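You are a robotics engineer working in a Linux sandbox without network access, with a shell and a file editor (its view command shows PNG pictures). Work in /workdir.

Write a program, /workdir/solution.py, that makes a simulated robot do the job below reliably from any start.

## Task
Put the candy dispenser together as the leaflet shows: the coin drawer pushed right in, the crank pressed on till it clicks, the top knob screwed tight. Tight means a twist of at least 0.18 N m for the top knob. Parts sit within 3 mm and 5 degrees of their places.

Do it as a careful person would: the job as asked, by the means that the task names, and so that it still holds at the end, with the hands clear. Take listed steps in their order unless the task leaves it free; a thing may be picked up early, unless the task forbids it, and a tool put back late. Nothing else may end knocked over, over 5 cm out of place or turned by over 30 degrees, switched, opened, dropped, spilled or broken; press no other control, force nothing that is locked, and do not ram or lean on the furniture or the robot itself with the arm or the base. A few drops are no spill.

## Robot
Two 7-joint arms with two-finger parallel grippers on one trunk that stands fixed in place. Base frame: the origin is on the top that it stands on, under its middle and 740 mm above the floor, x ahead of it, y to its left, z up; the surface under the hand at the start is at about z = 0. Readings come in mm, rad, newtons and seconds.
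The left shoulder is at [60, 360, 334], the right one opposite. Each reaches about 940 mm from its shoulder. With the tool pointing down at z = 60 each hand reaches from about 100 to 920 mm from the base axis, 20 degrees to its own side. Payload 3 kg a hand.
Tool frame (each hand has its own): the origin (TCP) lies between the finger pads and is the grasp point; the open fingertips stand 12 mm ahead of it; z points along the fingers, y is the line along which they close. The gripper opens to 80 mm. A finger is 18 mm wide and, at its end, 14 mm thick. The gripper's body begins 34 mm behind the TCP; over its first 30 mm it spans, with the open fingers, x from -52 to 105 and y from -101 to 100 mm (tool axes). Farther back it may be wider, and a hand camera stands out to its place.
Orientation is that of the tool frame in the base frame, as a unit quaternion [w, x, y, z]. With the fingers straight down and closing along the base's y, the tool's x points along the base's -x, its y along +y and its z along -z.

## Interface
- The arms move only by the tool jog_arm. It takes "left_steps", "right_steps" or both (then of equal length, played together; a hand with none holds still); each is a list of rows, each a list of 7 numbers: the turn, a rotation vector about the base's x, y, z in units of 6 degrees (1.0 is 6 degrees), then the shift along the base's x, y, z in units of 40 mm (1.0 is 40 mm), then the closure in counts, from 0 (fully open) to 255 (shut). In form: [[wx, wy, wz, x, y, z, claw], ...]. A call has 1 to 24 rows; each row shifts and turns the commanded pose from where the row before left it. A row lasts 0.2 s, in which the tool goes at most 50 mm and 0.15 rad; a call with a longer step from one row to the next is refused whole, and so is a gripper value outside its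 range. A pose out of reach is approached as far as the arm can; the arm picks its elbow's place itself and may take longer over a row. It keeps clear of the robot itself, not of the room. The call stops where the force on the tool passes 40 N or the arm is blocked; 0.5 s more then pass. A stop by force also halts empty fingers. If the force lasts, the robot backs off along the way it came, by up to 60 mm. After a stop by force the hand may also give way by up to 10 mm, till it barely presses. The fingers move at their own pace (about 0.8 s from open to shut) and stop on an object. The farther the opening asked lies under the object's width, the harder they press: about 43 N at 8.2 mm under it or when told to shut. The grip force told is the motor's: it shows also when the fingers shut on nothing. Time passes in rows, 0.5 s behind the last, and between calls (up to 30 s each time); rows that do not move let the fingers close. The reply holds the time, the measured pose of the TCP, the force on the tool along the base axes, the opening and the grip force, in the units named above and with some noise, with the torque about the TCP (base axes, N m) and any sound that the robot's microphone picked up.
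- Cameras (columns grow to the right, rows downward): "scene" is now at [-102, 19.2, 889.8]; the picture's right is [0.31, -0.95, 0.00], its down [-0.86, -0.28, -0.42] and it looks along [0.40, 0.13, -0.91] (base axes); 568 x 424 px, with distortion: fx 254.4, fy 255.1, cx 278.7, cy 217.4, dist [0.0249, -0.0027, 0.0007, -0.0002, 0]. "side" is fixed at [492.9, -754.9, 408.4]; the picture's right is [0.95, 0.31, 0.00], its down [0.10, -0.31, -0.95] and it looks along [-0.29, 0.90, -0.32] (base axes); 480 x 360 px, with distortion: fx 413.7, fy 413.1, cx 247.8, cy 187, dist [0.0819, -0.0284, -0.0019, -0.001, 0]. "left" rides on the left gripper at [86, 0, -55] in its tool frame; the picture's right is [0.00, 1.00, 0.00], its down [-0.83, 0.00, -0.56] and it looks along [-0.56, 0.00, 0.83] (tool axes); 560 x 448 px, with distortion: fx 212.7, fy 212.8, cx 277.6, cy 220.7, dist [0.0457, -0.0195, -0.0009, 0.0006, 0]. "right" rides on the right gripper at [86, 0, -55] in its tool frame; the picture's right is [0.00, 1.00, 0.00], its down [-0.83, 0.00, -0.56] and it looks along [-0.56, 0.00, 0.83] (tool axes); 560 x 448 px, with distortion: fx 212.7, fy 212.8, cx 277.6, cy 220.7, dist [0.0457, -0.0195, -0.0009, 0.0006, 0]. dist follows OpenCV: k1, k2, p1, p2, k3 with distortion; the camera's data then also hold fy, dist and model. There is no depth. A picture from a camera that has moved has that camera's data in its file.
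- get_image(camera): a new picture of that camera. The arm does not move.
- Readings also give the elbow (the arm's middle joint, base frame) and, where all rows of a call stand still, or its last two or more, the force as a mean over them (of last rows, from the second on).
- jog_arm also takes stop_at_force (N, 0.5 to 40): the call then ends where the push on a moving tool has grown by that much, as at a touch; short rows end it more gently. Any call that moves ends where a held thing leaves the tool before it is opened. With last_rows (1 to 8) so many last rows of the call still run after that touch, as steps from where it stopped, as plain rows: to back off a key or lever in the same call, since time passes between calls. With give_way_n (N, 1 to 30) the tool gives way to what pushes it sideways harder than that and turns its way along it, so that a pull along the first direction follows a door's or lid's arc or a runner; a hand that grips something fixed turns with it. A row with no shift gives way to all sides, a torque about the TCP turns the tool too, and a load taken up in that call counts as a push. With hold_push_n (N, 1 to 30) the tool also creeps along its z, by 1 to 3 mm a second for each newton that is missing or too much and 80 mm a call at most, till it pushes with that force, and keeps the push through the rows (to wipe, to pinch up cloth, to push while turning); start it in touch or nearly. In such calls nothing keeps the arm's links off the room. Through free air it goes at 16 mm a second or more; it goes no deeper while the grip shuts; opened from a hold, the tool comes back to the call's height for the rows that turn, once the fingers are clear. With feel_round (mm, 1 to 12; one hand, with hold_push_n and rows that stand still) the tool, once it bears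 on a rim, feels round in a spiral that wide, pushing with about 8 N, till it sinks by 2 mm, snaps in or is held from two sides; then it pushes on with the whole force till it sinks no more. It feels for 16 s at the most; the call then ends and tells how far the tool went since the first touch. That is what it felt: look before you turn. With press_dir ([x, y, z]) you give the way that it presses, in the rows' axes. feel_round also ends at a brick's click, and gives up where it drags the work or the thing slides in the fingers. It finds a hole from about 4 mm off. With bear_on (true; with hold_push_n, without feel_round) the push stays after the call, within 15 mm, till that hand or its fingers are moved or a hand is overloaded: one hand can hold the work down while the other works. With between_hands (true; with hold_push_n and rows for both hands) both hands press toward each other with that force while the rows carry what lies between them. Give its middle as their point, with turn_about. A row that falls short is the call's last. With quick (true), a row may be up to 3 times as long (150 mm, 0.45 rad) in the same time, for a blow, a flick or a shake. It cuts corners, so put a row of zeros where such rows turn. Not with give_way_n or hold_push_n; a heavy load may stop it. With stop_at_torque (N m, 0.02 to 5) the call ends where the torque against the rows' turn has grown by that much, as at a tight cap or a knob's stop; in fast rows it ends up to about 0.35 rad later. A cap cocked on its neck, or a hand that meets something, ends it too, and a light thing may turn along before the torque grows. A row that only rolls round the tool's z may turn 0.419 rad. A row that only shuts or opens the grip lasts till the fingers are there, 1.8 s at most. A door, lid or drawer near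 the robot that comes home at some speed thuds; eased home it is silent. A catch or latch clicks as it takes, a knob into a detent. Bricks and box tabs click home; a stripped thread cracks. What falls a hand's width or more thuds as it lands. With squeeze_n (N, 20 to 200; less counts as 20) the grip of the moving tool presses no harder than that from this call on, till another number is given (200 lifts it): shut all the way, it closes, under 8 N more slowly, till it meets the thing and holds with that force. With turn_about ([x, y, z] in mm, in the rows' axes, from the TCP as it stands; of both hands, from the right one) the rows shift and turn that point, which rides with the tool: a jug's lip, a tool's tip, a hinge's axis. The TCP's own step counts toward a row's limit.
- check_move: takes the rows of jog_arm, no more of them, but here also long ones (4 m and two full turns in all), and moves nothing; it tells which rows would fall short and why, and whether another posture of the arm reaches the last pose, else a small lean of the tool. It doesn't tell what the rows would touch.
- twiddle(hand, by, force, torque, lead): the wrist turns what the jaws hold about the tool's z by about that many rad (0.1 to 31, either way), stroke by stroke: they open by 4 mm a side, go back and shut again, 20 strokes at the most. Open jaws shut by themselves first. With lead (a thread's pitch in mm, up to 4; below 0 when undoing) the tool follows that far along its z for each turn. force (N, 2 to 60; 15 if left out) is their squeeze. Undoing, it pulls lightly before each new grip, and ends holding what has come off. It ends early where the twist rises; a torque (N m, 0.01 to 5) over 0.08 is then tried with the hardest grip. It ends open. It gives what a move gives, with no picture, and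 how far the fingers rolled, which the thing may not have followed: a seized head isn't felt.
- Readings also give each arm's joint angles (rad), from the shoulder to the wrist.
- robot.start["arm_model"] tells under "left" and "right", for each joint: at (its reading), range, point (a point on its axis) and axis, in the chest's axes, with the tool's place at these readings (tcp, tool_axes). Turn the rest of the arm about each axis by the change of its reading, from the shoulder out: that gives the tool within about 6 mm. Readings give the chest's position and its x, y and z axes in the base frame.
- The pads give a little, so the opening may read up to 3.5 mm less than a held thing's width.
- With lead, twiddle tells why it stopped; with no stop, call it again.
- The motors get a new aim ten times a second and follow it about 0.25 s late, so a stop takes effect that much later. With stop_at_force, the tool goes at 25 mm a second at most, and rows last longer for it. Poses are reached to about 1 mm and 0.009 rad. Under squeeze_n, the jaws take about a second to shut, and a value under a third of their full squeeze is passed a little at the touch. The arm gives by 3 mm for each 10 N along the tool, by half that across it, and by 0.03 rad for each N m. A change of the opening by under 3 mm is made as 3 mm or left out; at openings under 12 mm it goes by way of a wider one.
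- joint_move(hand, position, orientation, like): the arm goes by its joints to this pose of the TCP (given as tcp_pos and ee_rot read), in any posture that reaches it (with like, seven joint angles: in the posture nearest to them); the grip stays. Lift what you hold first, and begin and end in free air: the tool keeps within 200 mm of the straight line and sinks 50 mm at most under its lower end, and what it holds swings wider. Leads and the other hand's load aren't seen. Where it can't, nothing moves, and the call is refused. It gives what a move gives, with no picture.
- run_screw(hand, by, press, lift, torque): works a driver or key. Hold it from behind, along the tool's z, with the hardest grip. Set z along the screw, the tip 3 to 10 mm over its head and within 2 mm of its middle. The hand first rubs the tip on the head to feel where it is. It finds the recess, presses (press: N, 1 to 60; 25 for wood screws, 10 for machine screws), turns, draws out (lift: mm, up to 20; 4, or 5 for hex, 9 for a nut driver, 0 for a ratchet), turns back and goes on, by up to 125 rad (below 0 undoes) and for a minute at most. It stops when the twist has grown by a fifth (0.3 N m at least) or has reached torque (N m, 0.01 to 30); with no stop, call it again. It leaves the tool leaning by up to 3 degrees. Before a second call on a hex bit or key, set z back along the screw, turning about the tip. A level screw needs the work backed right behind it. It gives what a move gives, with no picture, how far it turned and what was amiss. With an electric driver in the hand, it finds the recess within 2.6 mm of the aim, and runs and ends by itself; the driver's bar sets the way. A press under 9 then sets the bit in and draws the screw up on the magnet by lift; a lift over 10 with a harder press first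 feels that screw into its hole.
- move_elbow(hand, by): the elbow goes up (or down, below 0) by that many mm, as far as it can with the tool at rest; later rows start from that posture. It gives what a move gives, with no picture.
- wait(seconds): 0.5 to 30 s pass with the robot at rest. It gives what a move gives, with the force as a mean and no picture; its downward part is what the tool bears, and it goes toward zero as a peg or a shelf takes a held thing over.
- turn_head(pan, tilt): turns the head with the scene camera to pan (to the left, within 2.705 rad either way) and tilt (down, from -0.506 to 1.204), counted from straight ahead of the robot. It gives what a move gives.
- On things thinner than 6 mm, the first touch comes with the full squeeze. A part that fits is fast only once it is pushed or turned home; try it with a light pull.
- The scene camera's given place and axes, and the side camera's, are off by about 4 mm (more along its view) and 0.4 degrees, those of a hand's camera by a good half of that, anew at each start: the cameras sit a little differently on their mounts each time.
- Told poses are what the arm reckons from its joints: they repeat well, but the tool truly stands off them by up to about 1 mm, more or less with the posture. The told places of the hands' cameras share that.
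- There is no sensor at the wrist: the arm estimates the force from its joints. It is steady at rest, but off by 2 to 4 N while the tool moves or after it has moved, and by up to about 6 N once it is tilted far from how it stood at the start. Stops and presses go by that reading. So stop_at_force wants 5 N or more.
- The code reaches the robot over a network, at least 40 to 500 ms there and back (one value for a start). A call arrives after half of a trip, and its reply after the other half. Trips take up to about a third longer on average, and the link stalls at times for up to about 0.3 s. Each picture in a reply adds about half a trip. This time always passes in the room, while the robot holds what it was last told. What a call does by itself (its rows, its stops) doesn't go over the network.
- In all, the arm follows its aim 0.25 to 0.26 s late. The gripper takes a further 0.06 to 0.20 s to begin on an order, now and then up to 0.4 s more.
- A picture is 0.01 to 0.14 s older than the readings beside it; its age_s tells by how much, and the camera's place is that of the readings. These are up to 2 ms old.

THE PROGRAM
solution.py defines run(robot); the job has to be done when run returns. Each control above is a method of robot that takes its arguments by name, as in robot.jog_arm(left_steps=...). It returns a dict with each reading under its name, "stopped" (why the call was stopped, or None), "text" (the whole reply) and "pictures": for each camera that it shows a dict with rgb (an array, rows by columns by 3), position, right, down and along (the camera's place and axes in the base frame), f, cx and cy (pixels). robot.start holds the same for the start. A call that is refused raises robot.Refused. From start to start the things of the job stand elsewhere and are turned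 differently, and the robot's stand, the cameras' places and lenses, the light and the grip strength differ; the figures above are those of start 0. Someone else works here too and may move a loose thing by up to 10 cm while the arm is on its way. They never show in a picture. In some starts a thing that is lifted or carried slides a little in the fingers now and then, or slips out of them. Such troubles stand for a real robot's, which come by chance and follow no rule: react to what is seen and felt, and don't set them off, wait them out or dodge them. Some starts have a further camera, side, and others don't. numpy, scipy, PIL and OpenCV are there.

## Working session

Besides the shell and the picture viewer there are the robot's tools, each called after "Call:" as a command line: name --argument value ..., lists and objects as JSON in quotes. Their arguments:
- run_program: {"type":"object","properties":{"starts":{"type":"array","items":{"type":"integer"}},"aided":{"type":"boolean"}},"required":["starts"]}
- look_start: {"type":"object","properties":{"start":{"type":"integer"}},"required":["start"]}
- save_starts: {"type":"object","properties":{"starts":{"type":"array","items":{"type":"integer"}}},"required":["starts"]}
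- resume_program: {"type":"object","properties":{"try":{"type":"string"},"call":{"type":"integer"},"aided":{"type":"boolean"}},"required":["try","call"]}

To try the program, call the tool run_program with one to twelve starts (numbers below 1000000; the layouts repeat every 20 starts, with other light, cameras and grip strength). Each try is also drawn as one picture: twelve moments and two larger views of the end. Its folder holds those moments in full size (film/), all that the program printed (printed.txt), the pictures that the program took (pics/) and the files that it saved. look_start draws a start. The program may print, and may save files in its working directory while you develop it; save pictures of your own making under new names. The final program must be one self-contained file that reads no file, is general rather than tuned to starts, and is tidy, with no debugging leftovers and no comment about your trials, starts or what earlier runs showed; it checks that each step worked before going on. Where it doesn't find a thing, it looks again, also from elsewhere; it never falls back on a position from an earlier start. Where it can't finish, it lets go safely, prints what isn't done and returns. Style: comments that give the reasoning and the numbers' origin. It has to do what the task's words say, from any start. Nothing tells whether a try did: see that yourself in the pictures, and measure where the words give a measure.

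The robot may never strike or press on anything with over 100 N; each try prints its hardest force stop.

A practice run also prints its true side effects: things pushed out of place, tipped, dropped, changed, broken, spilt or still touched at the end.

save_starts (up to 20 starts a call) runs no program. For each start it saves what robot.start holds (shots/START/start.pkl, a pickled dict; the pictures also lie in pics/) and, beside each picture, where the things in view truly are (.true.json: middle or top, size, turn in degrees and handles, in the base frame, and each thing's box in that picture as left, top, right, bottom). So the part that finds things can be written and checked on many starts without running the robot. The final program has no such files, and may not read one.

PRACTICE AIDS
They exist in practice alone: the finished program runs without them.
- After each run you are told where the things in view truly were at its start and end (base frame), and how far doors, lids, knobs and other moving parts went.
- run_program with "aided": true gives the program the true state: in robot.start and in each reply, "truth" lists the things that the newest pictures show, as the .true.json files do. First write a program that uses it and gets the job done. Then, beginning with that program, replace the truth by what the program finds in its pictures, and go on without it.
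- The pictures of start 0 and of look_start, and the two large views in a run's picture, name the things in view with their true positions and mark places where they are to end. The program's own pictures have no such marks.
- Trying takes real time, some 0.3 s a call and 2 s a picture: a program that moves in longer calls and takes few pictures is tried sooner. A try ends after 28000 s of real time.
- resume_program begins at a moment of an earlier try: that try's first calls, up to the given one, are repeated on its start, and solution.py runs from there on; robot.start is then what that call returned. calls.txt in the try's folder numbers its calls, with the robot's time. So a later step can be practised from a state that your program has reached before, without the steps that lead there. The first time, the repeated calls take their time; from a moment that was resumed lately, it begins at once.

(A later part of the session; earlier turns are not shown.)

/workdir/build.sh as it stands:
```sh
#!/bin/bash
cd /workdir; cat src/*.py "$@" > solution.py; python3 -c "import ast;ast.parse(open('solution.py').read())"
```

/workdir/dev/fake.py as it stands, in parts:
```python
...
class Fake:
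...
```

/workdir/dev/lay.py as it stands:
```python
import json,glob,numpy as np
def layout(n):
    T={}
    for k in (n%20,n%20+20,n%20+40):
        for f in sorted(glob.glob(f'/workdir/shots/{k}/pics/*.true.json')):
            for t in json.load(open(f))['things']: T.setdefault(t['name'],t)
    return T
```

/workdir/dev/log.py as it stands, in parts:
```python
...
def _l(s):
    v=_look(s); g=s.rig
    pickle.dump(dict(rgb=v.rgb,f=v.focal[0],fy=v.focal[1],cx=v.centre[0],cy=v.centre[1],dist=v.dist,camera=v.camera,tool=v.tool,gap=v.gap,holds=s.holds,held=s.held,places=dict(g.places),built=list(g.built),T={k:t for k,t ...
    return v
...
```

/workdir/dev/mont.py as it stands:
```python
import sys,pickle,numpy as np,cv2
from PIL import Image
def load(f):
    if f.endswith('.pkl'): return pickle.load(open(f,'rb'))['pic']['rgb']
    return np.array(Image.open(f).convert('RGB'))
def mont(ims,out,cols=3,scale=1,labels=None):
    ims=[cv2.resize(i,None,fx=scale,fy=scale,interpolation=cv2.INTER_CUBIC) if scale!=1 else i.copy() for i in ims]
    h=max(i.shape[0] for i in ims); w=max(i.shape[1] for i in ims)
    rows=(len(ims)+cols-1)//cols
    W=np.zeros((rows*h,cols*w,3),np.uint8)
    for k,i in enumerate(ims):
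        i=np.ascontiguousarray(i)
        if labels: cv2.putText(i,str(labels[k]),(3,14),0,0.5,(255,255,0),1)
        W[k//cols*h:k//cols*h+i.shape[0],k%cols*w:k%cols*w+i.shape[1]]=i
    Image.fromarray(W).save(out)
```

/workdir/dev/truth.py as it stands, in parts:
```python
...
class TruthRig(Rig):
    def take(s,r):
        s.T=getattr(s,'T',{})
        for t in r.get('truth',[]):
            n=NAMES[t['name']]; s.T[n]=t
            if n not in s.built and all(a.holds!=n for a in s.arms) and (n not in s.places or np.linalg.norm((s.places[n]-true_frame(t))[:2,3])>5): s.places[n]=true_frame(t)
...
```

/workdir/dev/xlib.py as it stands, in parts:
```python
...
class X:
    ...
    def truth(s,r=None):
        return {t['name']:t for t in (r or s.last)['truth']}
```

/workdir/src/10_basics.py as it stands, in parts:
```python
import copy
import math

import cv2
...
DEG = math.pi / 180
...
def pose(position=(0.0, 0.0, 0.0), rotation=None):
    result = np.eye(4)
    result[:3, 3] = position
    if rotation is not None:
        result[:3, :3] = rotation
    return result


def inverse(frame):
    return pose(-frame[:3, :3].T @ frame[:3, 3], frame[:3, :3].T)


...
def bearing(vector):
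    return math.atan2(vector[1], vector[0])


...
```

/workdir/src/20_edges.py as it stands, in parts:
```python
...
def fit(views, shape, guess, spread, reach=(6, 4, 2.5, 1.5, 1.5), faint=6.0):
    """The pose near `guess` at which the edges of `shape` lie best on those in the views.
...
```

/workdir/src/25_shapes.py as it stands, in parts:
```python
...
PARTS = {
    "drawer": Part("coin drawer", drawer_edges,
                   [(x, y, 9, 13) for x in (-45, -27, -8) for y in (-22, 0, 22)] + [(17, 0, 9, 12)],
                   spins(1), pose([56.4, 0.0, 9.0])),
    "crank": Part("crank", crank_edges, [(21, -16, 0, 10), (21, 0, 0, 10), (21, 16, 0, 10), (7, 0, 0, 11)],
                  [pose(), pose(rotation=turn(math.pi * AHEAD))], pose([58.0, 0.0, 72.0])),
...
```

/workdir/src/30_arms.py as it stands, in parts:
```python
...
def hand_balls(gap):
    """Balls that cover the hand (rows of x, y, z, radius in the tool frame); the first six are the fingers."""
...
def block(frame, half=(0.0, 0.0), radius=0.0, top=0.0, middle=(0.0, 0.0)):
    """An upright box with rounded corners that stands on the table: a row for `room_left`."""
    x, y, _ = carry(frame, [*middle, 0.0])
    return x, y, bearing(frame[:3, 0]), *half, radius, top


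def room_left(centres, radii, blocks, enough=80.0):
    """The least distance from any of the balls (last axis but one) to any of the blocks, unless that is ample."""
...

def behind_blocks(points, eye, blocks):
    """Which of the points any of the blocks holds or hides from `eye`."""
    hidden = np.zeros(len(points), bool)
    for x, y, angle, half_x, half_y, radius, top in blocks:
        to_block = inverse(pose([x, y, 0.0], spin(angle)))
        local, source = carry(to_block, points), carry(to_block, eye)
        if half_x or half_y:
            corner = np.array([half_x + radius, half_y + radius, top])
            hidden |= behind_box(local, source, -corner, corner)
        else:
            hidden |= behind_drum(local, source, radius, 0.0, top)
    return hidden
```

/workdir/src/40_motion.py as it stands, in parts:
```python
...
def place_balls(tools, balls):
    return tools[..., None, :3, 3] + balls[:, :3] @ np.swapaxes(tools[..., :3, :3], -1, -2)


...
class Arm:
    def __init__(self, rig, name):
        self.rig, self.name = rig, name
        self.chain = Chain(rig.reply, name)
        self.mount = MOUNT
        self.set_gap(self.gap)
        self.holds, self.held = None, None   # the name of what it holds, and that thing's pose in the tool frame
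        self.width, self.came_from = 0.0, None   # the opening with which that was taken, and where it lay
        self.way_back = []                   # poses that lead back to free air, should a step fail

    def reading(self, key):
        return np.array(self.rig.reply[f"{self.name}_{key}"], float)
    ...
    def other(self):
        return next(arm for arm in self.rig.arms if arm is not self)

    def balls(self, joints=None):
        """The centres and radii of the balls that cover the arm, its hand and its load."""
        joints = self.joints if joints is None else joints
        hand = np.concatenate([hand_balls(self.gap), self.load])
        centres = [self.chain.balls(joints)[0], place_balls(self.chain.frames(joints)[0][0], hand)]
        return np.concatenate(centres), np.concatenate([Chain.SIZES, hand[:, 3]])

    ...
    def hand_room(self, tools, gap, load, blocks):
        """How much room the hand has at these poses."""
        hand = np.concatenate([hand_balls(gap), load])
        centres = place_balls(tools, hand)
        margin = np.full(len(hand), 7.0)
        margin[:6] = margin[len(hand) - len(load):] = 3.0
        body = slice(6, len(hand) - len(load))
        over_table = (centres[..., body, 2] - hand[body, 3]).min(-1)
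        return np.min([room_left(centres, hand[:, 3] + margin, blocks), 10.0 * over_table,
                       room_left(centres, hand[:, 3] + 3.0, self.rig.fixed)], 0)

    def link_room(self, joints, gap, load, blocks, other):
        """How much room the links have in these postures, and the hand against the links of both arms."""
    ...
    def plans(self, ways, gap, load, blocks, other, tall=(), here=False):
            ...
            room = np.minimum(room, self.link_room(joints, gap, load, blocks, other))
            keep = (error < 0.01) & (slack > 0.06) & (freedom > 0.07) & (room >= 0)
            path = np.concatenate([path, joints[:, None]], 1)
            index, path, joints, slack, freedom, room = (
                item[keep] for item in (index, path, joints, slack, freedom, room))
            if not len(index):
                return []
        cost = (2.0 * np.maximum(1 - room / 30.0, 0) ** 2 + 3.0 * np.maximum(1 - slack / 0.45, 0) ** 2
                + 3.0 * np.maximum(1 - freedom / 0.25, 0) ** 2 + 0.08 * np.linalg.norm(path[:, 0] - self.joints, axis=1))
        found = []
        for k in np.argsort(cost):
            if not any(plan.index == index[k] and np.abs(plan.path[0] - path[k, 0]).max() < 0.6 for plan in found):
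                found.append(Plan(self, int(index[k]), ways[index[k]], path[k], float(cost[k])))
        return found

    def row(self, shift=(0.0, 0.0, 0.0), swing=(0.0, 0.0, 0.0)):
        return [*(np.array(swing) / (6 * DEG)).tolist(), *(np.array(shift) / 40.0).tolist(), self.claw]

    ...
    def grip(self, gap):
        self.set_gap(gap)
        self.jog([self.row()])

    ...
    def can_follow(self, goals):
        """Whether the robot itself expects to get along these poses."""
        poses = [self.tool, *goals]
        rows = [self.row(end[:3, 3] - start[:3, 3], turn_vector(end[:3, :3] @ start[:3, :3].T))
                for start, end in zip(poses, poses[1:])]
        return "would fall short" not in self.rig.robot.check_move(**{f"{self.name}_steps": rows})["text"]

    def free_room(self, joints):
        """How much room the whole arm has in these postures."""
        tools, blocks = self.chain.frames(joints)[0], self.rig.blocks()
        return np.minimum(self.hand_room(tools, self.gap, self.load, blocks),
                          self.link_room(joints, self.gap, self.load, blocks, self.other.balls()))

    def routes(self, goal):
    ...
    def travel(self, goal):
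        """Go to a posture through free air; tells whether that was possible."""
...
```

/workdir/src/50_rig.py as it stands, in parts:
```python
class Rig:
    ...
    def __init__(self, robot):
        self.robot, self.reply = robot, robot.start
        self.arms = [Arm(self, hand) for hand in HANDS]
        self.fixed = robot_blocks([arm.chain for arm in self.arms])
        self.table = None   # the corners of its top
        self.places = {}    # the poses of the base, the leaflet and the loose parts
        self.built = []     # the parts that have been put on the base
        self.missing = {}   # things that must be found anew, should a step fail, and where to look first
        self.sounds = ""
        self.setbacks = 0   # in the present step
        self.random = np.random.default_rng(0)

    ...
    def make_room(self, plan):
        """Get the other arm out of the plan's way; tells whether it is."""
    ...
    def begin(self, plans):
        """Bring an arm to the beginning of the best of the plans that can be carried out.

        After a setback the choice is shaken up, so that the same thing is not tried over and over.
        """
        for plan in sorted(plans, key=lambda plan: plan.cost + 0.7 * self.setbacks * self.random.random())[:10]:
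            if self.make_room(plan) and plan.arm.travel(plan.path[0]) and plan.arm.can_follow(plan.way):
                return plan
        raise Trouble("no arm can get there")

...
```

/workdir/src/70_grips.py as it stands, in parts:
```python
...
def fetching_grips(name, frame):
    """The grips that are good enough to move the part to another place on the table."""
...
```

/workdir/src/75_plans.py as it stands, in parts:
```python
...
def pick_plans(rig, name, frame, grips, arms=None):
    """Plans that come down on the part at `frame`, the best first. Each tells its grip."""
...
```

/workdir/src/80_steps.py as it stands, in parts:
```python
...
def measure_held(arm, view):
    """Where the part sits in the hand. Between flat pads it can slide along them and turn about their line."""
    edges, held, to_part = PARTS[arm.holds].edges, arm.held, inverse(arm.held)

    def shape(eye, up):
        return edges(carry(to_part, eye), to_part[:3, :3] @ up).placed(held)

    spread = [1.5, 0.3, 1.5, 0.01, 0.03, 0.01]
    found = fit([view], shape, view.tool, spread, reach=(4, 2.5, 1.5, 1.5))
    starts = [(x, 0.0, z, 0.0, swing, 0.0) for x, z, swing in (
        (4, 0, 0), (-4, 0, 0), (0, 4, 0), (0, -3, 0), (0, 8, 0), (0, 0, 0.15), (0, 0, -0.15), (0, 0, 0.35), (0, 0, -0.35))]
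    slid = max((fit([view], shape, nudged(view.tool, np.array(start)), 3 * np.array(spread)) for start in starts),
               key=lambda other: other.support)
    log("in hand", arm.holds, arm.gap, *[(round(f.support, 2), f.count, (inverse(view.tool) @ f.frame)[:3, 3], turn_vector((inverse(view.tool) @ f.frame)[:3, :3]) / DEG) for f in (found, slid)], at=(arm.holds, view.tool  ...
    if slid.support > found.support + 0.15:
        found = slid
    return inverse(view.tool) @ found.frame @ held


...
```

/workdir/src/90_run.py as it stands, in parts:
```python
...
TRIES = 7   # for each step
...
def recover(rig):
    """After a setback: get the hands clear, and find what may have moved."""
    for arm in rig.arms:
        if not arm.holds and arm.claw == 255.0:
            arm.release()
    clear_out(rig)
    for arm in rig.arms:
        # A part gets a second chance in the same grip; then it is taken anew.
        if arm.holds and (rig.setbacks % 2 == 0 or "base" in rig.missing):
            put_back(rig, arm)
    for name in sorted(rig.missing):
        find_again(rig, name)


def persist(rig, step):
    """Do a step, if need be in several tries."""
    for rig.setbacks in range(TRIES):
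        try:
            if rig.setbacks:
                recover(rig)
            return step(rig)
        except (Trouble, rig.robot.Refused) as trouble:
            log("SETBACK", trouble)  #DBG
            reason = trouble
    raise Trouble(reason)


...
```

View /tmp/a.png

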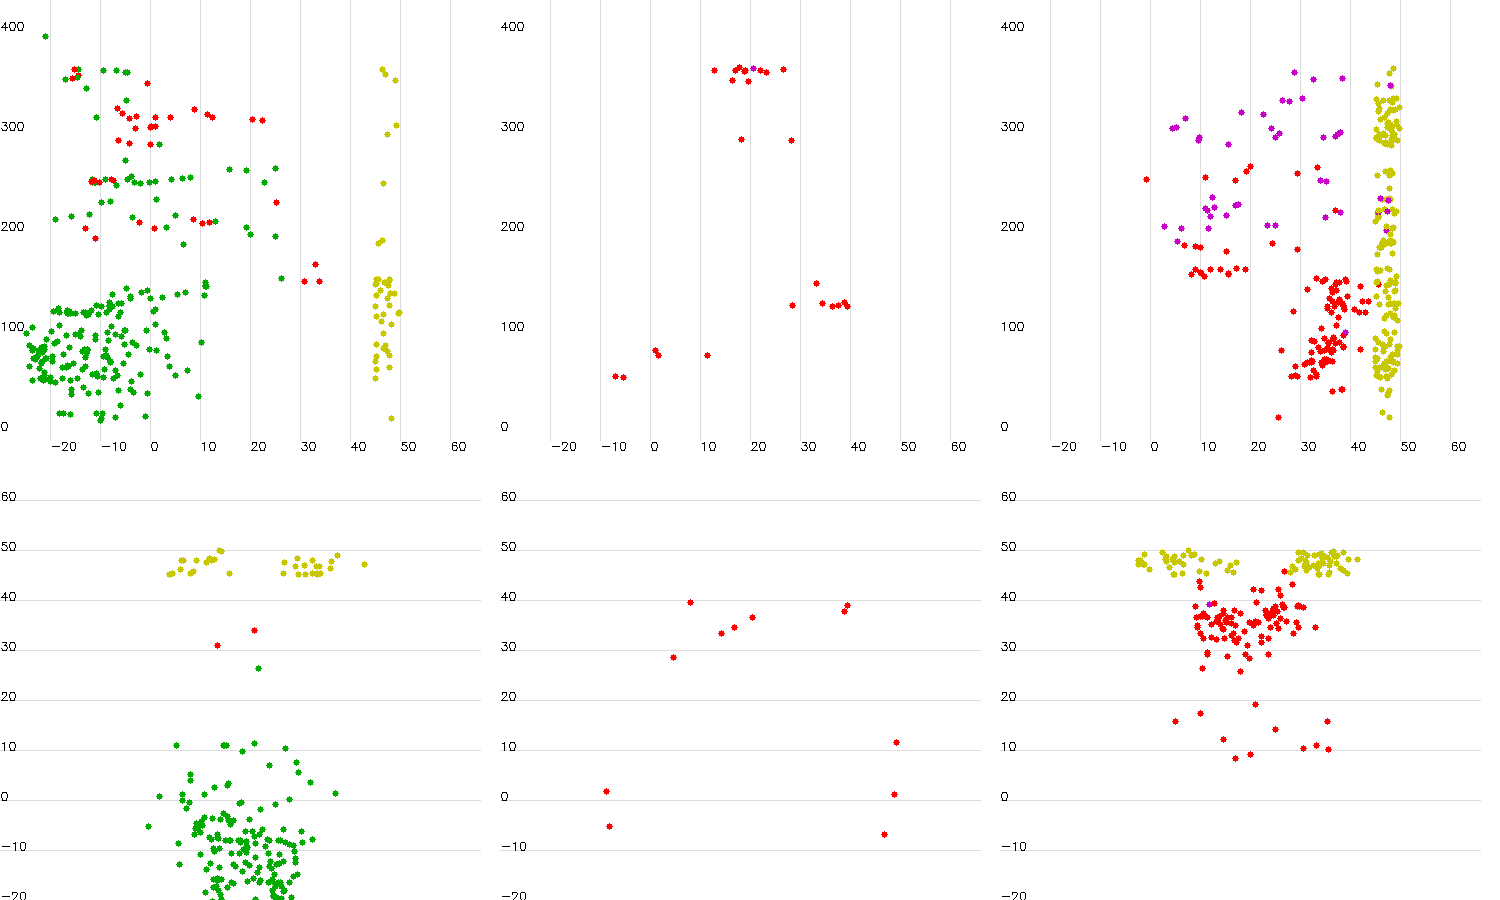

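```bash
cd /workdir && cat > dev/ed.py <<'E'
def sub(f,a,b):
    f='/workdir/src/'+f; s=open(f).read(); assert s.count(a)==1,(f,a,s.count(a)); open(f,'w').write(s.replace(a,b))
E
python3 - <<'E'
exec(open('dev/ed.py').read())
sub('30_arms.py','''def behind_blocks(''','''def shunned_blocks(chains):
    """What the robot keeps its hands out of round the arms' feet, as check_move tells it."""
    return [row for chain in chains for row in (block(pose(chain.points[0]), (30, 0), 95, 150, (-30, 0)),
                                                block(pose(chain.points[0]), radius=75, top=400))]


def behind_blocks(''')
sub('50_rig.py','''        self.table = None ''','''        self.shunned = shunned_blocks([arm.chain for arm in self.arms])
        self.table = None ''')
sub('40_motion.py','''room_left(centres, hand[:, 3] + 3.0, self.rig.fixed)], 0)''','''room_left(centres, hand[:, 3] + 3.0, self.rig.fixed + self.rig.shunned)], 0)''')
sub('40_motion.py','''        self.way_back = []                   # poses that lead back to free air, should a step fail
''','''        self.way_back = []                   # poses that lead back to free air, should a step fail
        self.barred = []                     # postures that the robot would not go to in the present step
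''')
sub('40_motion.py','''            if not any(plan.index == index[k] and np.abs(plan.path[0] - path[k, 0]).max() < 0.6 for plan in found):
''','''            known = any(plan.index == index[k] and np.abs(plan.path[0] - path[k, 0]).max() < 0.6 for plan in found)
            if not known and not self.is_barred(path[k]):
''')
sub('40_motion.py','''    def row(self, shift''','''    def is_barred(self, path):
        return any(np.abs(path[-1] - joints).max() < 0.25 for joints in self.barred)

    def row(self, shift''')
sub('50_rig.py','''        for plan in sorted(plans, key=lambda plan: plan.cost + 0.7 * self.setbacks * self.random.random())[:10]:
            if self.make_room(plan) and plan.arm.travel(plan.path[0]) and plan.arm.can_follow(plan.way):
                return plan
''','''        plans = sorted(plans, key=lambda plan: plan.cost + 0.7 * self.setbacks * self.random.random())
        for plan in itertools.islice((plan for plan in plans if not plan.arm.is_barred(plan.path)), 10):
            if self.make_room(plan) and plan.arm.travel(plan.path[0]) and plan.arm.can_follow(plan.way):
                return plan
            plan.arm.barred.append(plan.path[-1])
''')
sub('10_basics.py','import math\n','import itertools\nimport math\n')
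sub('90_run.py','''    for rig.setbacks in range(TRIES):
''','''    for arm in rig.arms:
        arm.barred = []
    for rig.setbacks in range(TRIES):
''')
sub('80_steps.py','''    return inverse(view.tool) @ found.frame @ held
''','''    frame = found.frame @ held
    if arm.holds in ("wheel", "guard"):   # a round hub can also roll between them
        frame = fit([view], edges, frame, [0.3, 0.3, 0.3, 0.0, 0.0, 0.2], reach=(9, 6, 4, 2.5, 1.5, 1.5)).frame
    return inverse(view.tool) @ frame
''')
E
cat dev/t3.py dev/fake.py; sed -i "s/dict(rgb=v.rgb,/dict(arm=s.name,rgb=v.rgb,/" dev/log.py
```

```text
exec(open('/workdir/dev/vis.py').read())
import time
exec(open('/workdir/dev/fake.py').read()); exec(open('/workdir/dev/truth.py').read())
for n in [int(a) for a in sys.argv[1:]] or range(20):
    g=TruthRig(Fake(n)); g.take(g.robot.start); g.table=table_for(g.robot.T); out=[]; t0=time.time()
    b=g.places['base']
    try: S=best_station(g,5.0)
    except Trouble as e: print(n,e); continue
    t1=time.time()-t0
    if S:
        for name in S.hindering:
            F=g.places[name]; D=clearing_plans(g,name,S) if 'clearing_plans' in globals() else fetch_plans(g,name,F,seating_costs(g,name,F,S.frame),S.reserved(g))
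            out.append('clear %s %s'%(name,'%s%.1f'%(D[0].goal[:2,3].round(),D[0].cost) if D else 'FAIL'))
            if D: g.places[name]=D[0].goal
        g.places['base']=S.frame
    base=g.places['base']
    for name,part in PARTS.items():
        F=g.places[name]; C=seating_costs(g,name,F,base)
        if not C: res='NOSEAT'+('' if pick_plans(g,name,F,fetching_grips(name,F)) else '+NOPICK')
        else:
            D=direct_plans(g,name,F,C)
            if D: res='%s%.1f'%(D[0].arm.name[0].upper(),D[0].cost)
            else:
                D=fetch_plans(g,name,F,C)
                res='f%s%.1f'%(D[0].arm.name[0].upper(),D[0].cost) if D else 'FAIL'+('' if pick_plans(g,name,F,fetching_grips(name,F)) else '+NOPICK')
        del g.places[name]
        out.append(name[:3]+' '+res); g.built.append(name)
    print('L',n,b[:2,3].round(),round(bearing(b[:3,0])/DEG),'->',base[:2,3].round(),round(bearing(base[:3,0])/DEG),'|'.join(out),round(t1),round(time.time()-t0),flush=True)
from lay import layout
class Fake:
    class Refused(Exception): pass
    def __init__(s,n):
        s.start=pickle.load(open(f'/workdir/shots/{n}/start.pkl','rb')); s.T=layout(n); s.start['truth']=list(s.T.values())
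        s.ch={h:Chain(s.start,h) for h in HANDS}; s.q={h:np.array(s.start[h+'_joint angles']) for h in HANDS}; s.gap={h:80. for h in HANDS}; s.log=[]
    def rep(s):
        r=dict(stopped=None,text='',clock=0)
        for h in HANDS:
            t=s.ch[h].frames(s.q[h])[0][0]
            r[h+'_tcp_pos']=t[:3,3]; r[h+'_ee_rot']=np.roll(Rotation.from_matrix(t[:3,:3]).as_quat(),1); r[h+'_joint angles']=s.q[h]; r[h+'_finger_gap']=s.gap[h]; r[h+'_wrist_force']=[0,0,0]
        return r
    def jog_arm(s,**k):
        for h in HANDS:
            t=s.ch[h].frames(s.q[h])[0][0]
            for row in k.get(h+'_steps',[]):
                t=pose(t[:3,3]+40*np.array(row[3:6]),turn(np.array(row[:3])*6*DEG)@t[:3,:3]); s.gap[h]=80*(1-row[6]/255)
                s.q[h]=s.ch[h].solve(t,s.q[h][None],3)[0][0]
        return s.rep()
    def joint_move(s,hand,position,orientation,like):
        s.q[hand]=s.ch[hand].solve(pose(position,Rotation.from_quat(np.roll(orientation,-1)).as_matrix()),np.array([like]),5)[0][0]; return s.rep()
    def check_move(s,**k): return dict(text='')
    def get_image(s,camera): return dict(pictures=s.start['pictures'],truth=s.start['truth'])

def table_for(T):
    ys=[t['centre'][1] for t in T.values()]; L=[t for t in T.values() if t['name']=='leaflet'][0]
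    c=max(min((max(ys)+min(min(ys),L['centre'][1]-210))/2,150),-150)
    return np.array([[-60,c-600],[705,c-600],[705,c+600],[-60,c+600]],float)
```

```bash
cd /workdir && export OMP_NUM_THREADS=1 && (timeout 560 python3 dev/t3.py 0 1 2 3 4 5 6 7 8 9 > /tmp/t3a.txt 2>&1 &  timeout 560 python3 dev/t3.py 10 11 12 13 14 15 16 17 18 19 > /tmp/t3b.txt 2>&1; wait); cat /tmp/t3a.txt /tmp/t3b.txt | cut -c1-260
```

```text
L 0 [405.   9.] -169 -> [385.  25.] 135 dra R3.7|cra fL4.7|whe L1.2|gua L0.3|gas R0.7|glo L0.7|rin R1.1|dom L0.7|kno L0.7 12 26
L 1 [401. 371.] -171 -> [401. 371.] 45 dra L1.2|cra fL1.6|whe L0.6|gua L0.5|gas R0.2|glo L0.8|rin L0.5|dom L0.9|kno L0.6 10 25
L 2 [220. 141.] -66 -> [335. 150.] 180 dra fL2.2|cra fL1.1|whe L2.7|gua L0.5|gas L0.2|glo L0.6|rin R0.2|dom L0.5|kno R1.2 17 33
L 3 [200. 178.] -60 -> [200. 178.] 30 clear globe [590. 120.]2.2|dra L2.8|cra L3.4|whe L4.2|gua R1.0|gas R0.3|glo R2.0|rin R0.8|dom fL0.4|kno fL0.3 19 46
L 4 [ 158. -147.] -56 -> [ 158. -147.] 0 dra R0.3|cra fR5.4|whe R0.3|gua R0.3|gas L0.3|glo L0.1|rin R4.4|dom L0.1|kno FAIL+NOPICK 19 30
L 5 [303.  31.] -114 -> [303.  31.] -114 dra fR3.9|cra fL1.9|whe R0.2|gua L0.6|gas L0.2|glo R0.1|rin L0.7|dom L1.0|kno fL0.4 4 24
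L 6 [330.   1.] -89 -> [330.   1.] -89 dra L4.9|cra fL3.4|whe L0.8|gua R0.2|gas L0.2|glo R0.1|rin L1.0|dom L1.5|kno L2.2 4 33
L 7 [ 310. -168.] -14 -> [ 360. -175.] 30 dra fR2.2|cra fR4.5|whe L0.4|gua R0.2|gas R0.9|glo L0.1|rin R2.4|dom L0.1|kno fR2.0 20 49
L 8 [291. 150.] -180 -> [291. 150.] 30 clear globe [ 440. -420.]0.9|dra fL3.7|cra fL2.5|whe fR3.2|gua L0.3|gas L0.2|glo R0.7|rin L0.8|dom L3.7|kno fL1.0 32 73
L 9 [176.  25.] 12 -> [210. -25.] -60 dra fR2.9|cra fR4.5|whe R0.8|gua R0.3|gas R0.5|glo L0.1|rin R1.7|dom fL0.6|kno fL0.4 23 77
L 10 [152.  73.] 159 -> [210.  75.] -45 dra L2.3|cra fL5.7|whe L2.8|gua R0.4|gas R0.1|glo R0.1|rin R0.1|dom L1.0|kno L0.8 13 25
L 11 [209. 224.] -92 -> [260. 225.] -45 dra fL1.8|cra fL5.7|whe R0.3|gua L0.3|gas R0.2|glo R0.8|rin R0.1|dom fL0.2|kno fR0.9 24 55
L 12 [291.  50.] -180 -> [360.  50.] 165 dra fR3.5|cra fR1.2|whe R0.4|gua L0.6|gas R0.5|glo L0.1|rin R0.9|dom L0.9|kno L0.1 14 32
L 13 [196. -52.] -148 -> [260.   0.] -105 dra fR2.6|cra fL3.7|whe R1.8|gua L0.8|gas L1.5|glo L0.1|rin R0.7|dom R1.1|kno L0.1 15 50
L 14 [230. 160.] -110 -> [210. 125.] -60 dra L4.6|cra fL5.4|whe fR3.1|gua L0.3|gas L0.3|glo R0.8|rin R1.1|dom L3.1|kno R1.8 18 33
L 15 [ 254. -164.] -177 -> [ 210. -175.] 90 dra fL4.6|cra fL5.7|whe L0.4|gua R2.0|gas R0.3|glo L0.1|rin L0.1|dom L1.4|kno L1.3 23 53
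L 16 [410.  67.] -112 -> [410.  67.] 15 dra L0.9|cra fL1.2|whe L0.6|gua L0.3|gas R0.2|glo R0.1|rin L0.2|dom L1.4|kno L0.2 12 27
L 17 [417.  92.] -15 -> [417.  92.] 150 dra fR2.8|cra fR6.5|whe R0.6|gua L0.3|gas L0.2|glo R0.2|rin R0.2|dom fL0.4|kno L0.1 15 42
L 18 [370.   9.] 71 -> [370.   9.] 45 dra fL3.4|cra L3.4|whe R0.6|gua L0.3|gas R0.2|glo R0.2|rin L0.2|dom L3.0|kno L1.1 16 30
L 19 [182. 138.] -118 -> [235. 100.] 45 clear globe [560. 450.]1.2|dra fL5.9|cra FAIL+NOPICK|whe R1.5|gua L0.3|gas R0.2|glo L1.1|rin L2.4|dom fL1.1|kno L2.5 34 64
```

```bash
cd /workdir && cat > /tmp/a.py <<'E'
exec(open('/workdir/dev/vis.py').read())
exec(open('/workdir/dev/fake.py').read()); exec(open('/workdir/dev/truth.py').read())
for n in range(20):
    g=TruthRig(Fake(n)); g.take(g.robot.start)
    near=sorted((np.hypot(F[0,3]-60,abs(F[1,3])-360),k,F[:2,3].round()) for k,F in g.places.items())[:2]
    print(n,near)
for n,name in((4,'knob'),(19,'crank')):
    g=TruthRig(Fake(n)); g.take(g.robot.start); g.table=table_for(g.robot.T)
    print({k:(F[:2,3].round(),round(bearing(F[:3,0])/DEG)) for k,F in g.places.items()})
    F=g.places[name]; sh=g.shunned
    if n==4: g.places={k:v for k,v in g.places.items() if k in('base','leaflet','knob')}; g.built=list(PARTS)[:-1]
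    for berth in (0,5,10,20,100):
        g.shunned=[(*r[:5],r[5]-berth,r[6]) for r in sh]
        P=pick_plans(g,name,F,fetching_grips(name,F))
        print(berth,[(p.arm.name[0],round(bearing(p.way[-1][:3,0])/DEG),round(math.asin(p.way[-1][2,0])/DEG),p.grip.opening,round(p.cost,1)) for p in P[:6]])
E
python3 /tmp/a.py
```

```text
0 [(np.float64(156.60459763365824), 'wheel', array([105., 510.])), (np.float64(191.21192431435858), 'knob', array([  69., -169.]))]
1 [(np.float64(177.63445611704955), 'guard', array([  75., -183.])), (np.float64(211.80415482232638), 'wheel', array([254., 275.]))]
2 [(np.float64(162.85576440519384), 'wheel', array([211., 299.])), (np.float64(176.02556632489498), 'guard', array([  63., -184.]))]
3 [(np.float64(145.06550244630873), 'wheel', array([200., 322.])), (np.float64(176.87111181689878), 'crank', array([  62., -183.]))]
4 [(np.float64(106.89246933250256), 'knob', array([ 109., -455.])), (np.float64(153.16984037335808), 'gasket', array([ 210., -329.]))]
5 [(np.float64(156.54072952429985), 'knob', array([ 108., -211.])), (np.float64(199.9597157133725), 'drawer', array([216., 235.]))]
6 [(np.float64(167.40388970576922), 'drawer', array([193., 462.])), (np.float64(207.0671340619458), 'crank', array([ 221., -230.]))]
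7 [(np.float64(147.07821048680188), 'gasket', array([ 196., -416.])), (np.float64(208.08652046684813), 'knob', array([ 258., -296.]))]
8 [(np.float64(155.29267102665972), 'crank', array([ 112., -214.])), (np.float64(158.90108620099568), 'drawer', array([218., 372.]))]
9 [(np.float64(167.83920876839238), 'knob', array([ 207., -279.])), (np.float64(192.62658175859323), 'wheel', array([136., 183.]))]
10 [(np.float64(176.40837864142293), 'crank', array([ 153., -210.])), (np.float64(202.6252698949467), 'knob', array([ 224., -241.]))]
11 [(np.float64(201.81354810893671), 'base', array([209., 224.])), (np.float64(234.38643305447522), 'knob', array([ 276., -269.]))]
12 [(np.float64(188.692872149427), 'wheel', array([133., 186.])), (np.float64(207.53072061745462), 'gasket', array([ 150., -173.]))]
13 [(np.float64(172.40939649566667), 'gasket', array([ 218., -291.])), (np.float64(213.472254082269), 'drawer', array([272., 336.]))]
14 [(np.float64(170.9033903054846), 'drawer', array([204., 452.])), (np.float64(210.64147918833723), 'crank', array([  53., -149.]))]
15 [(np.float64(170.60187572239644), 'guard', array([ 224., -313.])), (np.float64(209.77368757782756), 'wheel', array([238., 249.]))]
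16 [(np.float64(178.99414191941756), 'drawer', array([230., 415.])), (np.float64(205.98244912333388), 'crank', array([ 119., -163.]))]
17 [(np.float64(131.2183378312246), 'crank', array([ 147., -262.])), (np.float64(249.9059823213522), 'guard', array([ 307., -322.]))]
18 [(np.float64(158.25081935578254), 'drawer', array([185., 457.])), (np.float64(178.2638493918495), 'knob', array([ 103., -187.]))]
19 [(np.float64(141.76741515595182), 'wheel', array([187., 297.])), (np.float64(151.1173299642512), 'drawer', array([204., 405.]))]
{'base': (array([ 158., -147.]), -56), 'wheel': (array([238.,  32.]), 132), 'guard': (array([ 353., -512.]), 179), 'gasket': (array([ 210., -329.]), 95), 'globe': (array([459.,   7.]), 1), 'ring': (array([ 398., -381.]), 2), 'dome': (array([497., 208.]), 88), 'drawer': (array([185., 233.]), -53), 'crank': (array([ 160., -615.]), 58), 'knob': (array([ 109., -455.]), -147), 'leaflet': (array([ 594., -420.]), -90)}
0 []
5 []
10 []
20 [('r', 123, 51, 56.0, 3.2), ('r', 108, 51, 56.0, 3.7), ('r', 123, 51, 56.0, 3.8), ('r', 123, 51, 56.0, 3.8), ('r', 108, 51, 56.0, 3.9), ('r', 123, 51, 56.0, 4.0)]
100 [('r', 123, 51, 56.0, 1.8), ('r', 138, 51, 56.0, 2.0), ('r', 108, 51, 56.0, 2.2), ('r', 93, 51, 56.0, 2.3), ('r', 123, 51, 56.0, 2.3), ('r', 108, 51, 56.0, 2.4)]
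{'base': (array([182., 138.]), -118), 'wheel': (array([187., 297.]), 65), 'guard': (array([ 390., -142.]), 24), 'gasket': (array([251., -47.]), -68), 'globe': (array([371., 258.]), -174), 'ring': (array([390., 117.]), -148), 'dome': (array([328., 443.]), -145), 'drawer': (array([204., 405.]), -77), 'crank': (array([  81., -197.]), -109), 'knob': (array([134., -88.]), 179), 'leaflet': (array([ 576., -106.]), -86)}
0 []
5 [('l', 71, -14, 70.0, 2.1), ('l', 71, -14, 70.0, 2.1), ('l', 71, -14, 70.0, 2.2), ('r', -109, 42, 70.0, 3.2), ('r', -109, 42, 70.0, 3.4), ('r', -109, 42, 70.0, 3.5)]
10 [('l', 71, -14, 70.0, 2.1), ('l', 71, -14, 70.0, 2.1), ('l', 71, -14, 70.0, 2.2), ('r', -109, 42, 70.0, 2.8), ('r', -109, 42, 70.0, 2.9), ('r', -109, 42, 70.0, 3.0)]
20 [('l', 71, -14, 70.0, 2.1), ('l', 71, -14, 70.0, 2.1), ('l', 71, -14, 70.0, 2.2), ('r', -109, 42, 70.0, 2.5), ('r', -109, 42, 70.0, 2.6), ('r', -109, 42, 70.0, 2.7)]
100 [('l', 71, -14, 70.0, 2.1), ('l', 71, -14, 70.0, 2.1), ('l', 71, -14, 70.0, 2.2), ('r', -109, 42, 70.0, 2.5), ('r', -109, 42, 70.0, 2.6), ('r', -109, 42, 70.0, 2.7)]
```

```bash
cd /workdir && python3 - <<'E'
exec(open('dev/ed.py').read())
sub('40_motion.py','''room_left(centres, hand[:, 3] + 3.0, self.rig.fixed + self.rig.shunned)], 0)
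''','''room_left(centres, hand[:, 3] + 3.0, self.rig.fixed)], 0)

    def berth(self, tools, gap):
        """How far the hand stays out of what the robot shuns. Within, only the robot can tell what it allows."""
        hand = hand_balls(gap)
        return room_left(place_balls(tools, hand), hand[:, 3] + 6.0, self.rig.shunned)
''')
sub('40_motion.py','''+ 0.08 * np.linalg.norm(path[:, 0] - self.joints, axis=1))
''','''+ 0.08 * np.linalg.norm(path[:, 0] - self.joints, axis=1)
                + np.maximum(-self.berth(poses[index], gap).min(1), 0.0) / 6.0)
''')
sub('40_motion.py','''        return np.minimum(self.hand_room(tools, self.gap, self.load, blocks),
                          self.link_room(joints, self.gap, self.load, blocks, self.other.balls()))
''','''        return np.min([self.hand_room(tools, self.gap, self.load, blocks), self.berth(tools, self.gap) + 22.0,
                       self.link_room(joints, self.gap, self.load, blocks, self.other.balls())], 0)
''')
E
./build.sh dev/log.py; OMP_NUM_THREADS=1 python3 dev/t3.py 3 4 19 | cut -c1-250
```

```text
L 3 [200. 178.] -60 -> [200. 178.] 30 clear globe [590. 120.]2.2|dra L2.6|cra L3.4|whe L4.2|gua R1.0|gas R0.3|glo R2.0|rin R0.8|dom fL0.4|kno fL0.3 21 50
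L 4 [ 158. -147.] -56 -> [ 158. -147.] 0 dra R0.3|cra fR5.4|whe R0.3|gua R0.3|gas L0.3|glo L0.1|rin R4.4|dom L0.1|kno fR5.7 20 33
L 19 [182. 138.] -118 -> [182. 138.] 30 clear globe [ 440. -420.]0.8|dra fL6.0|cra fR4.9|whe L4.9|gua L0.3|gas R0.1|glo R0.6|rin R0.2|dom fL2.4|kno L2.7 26 72
```

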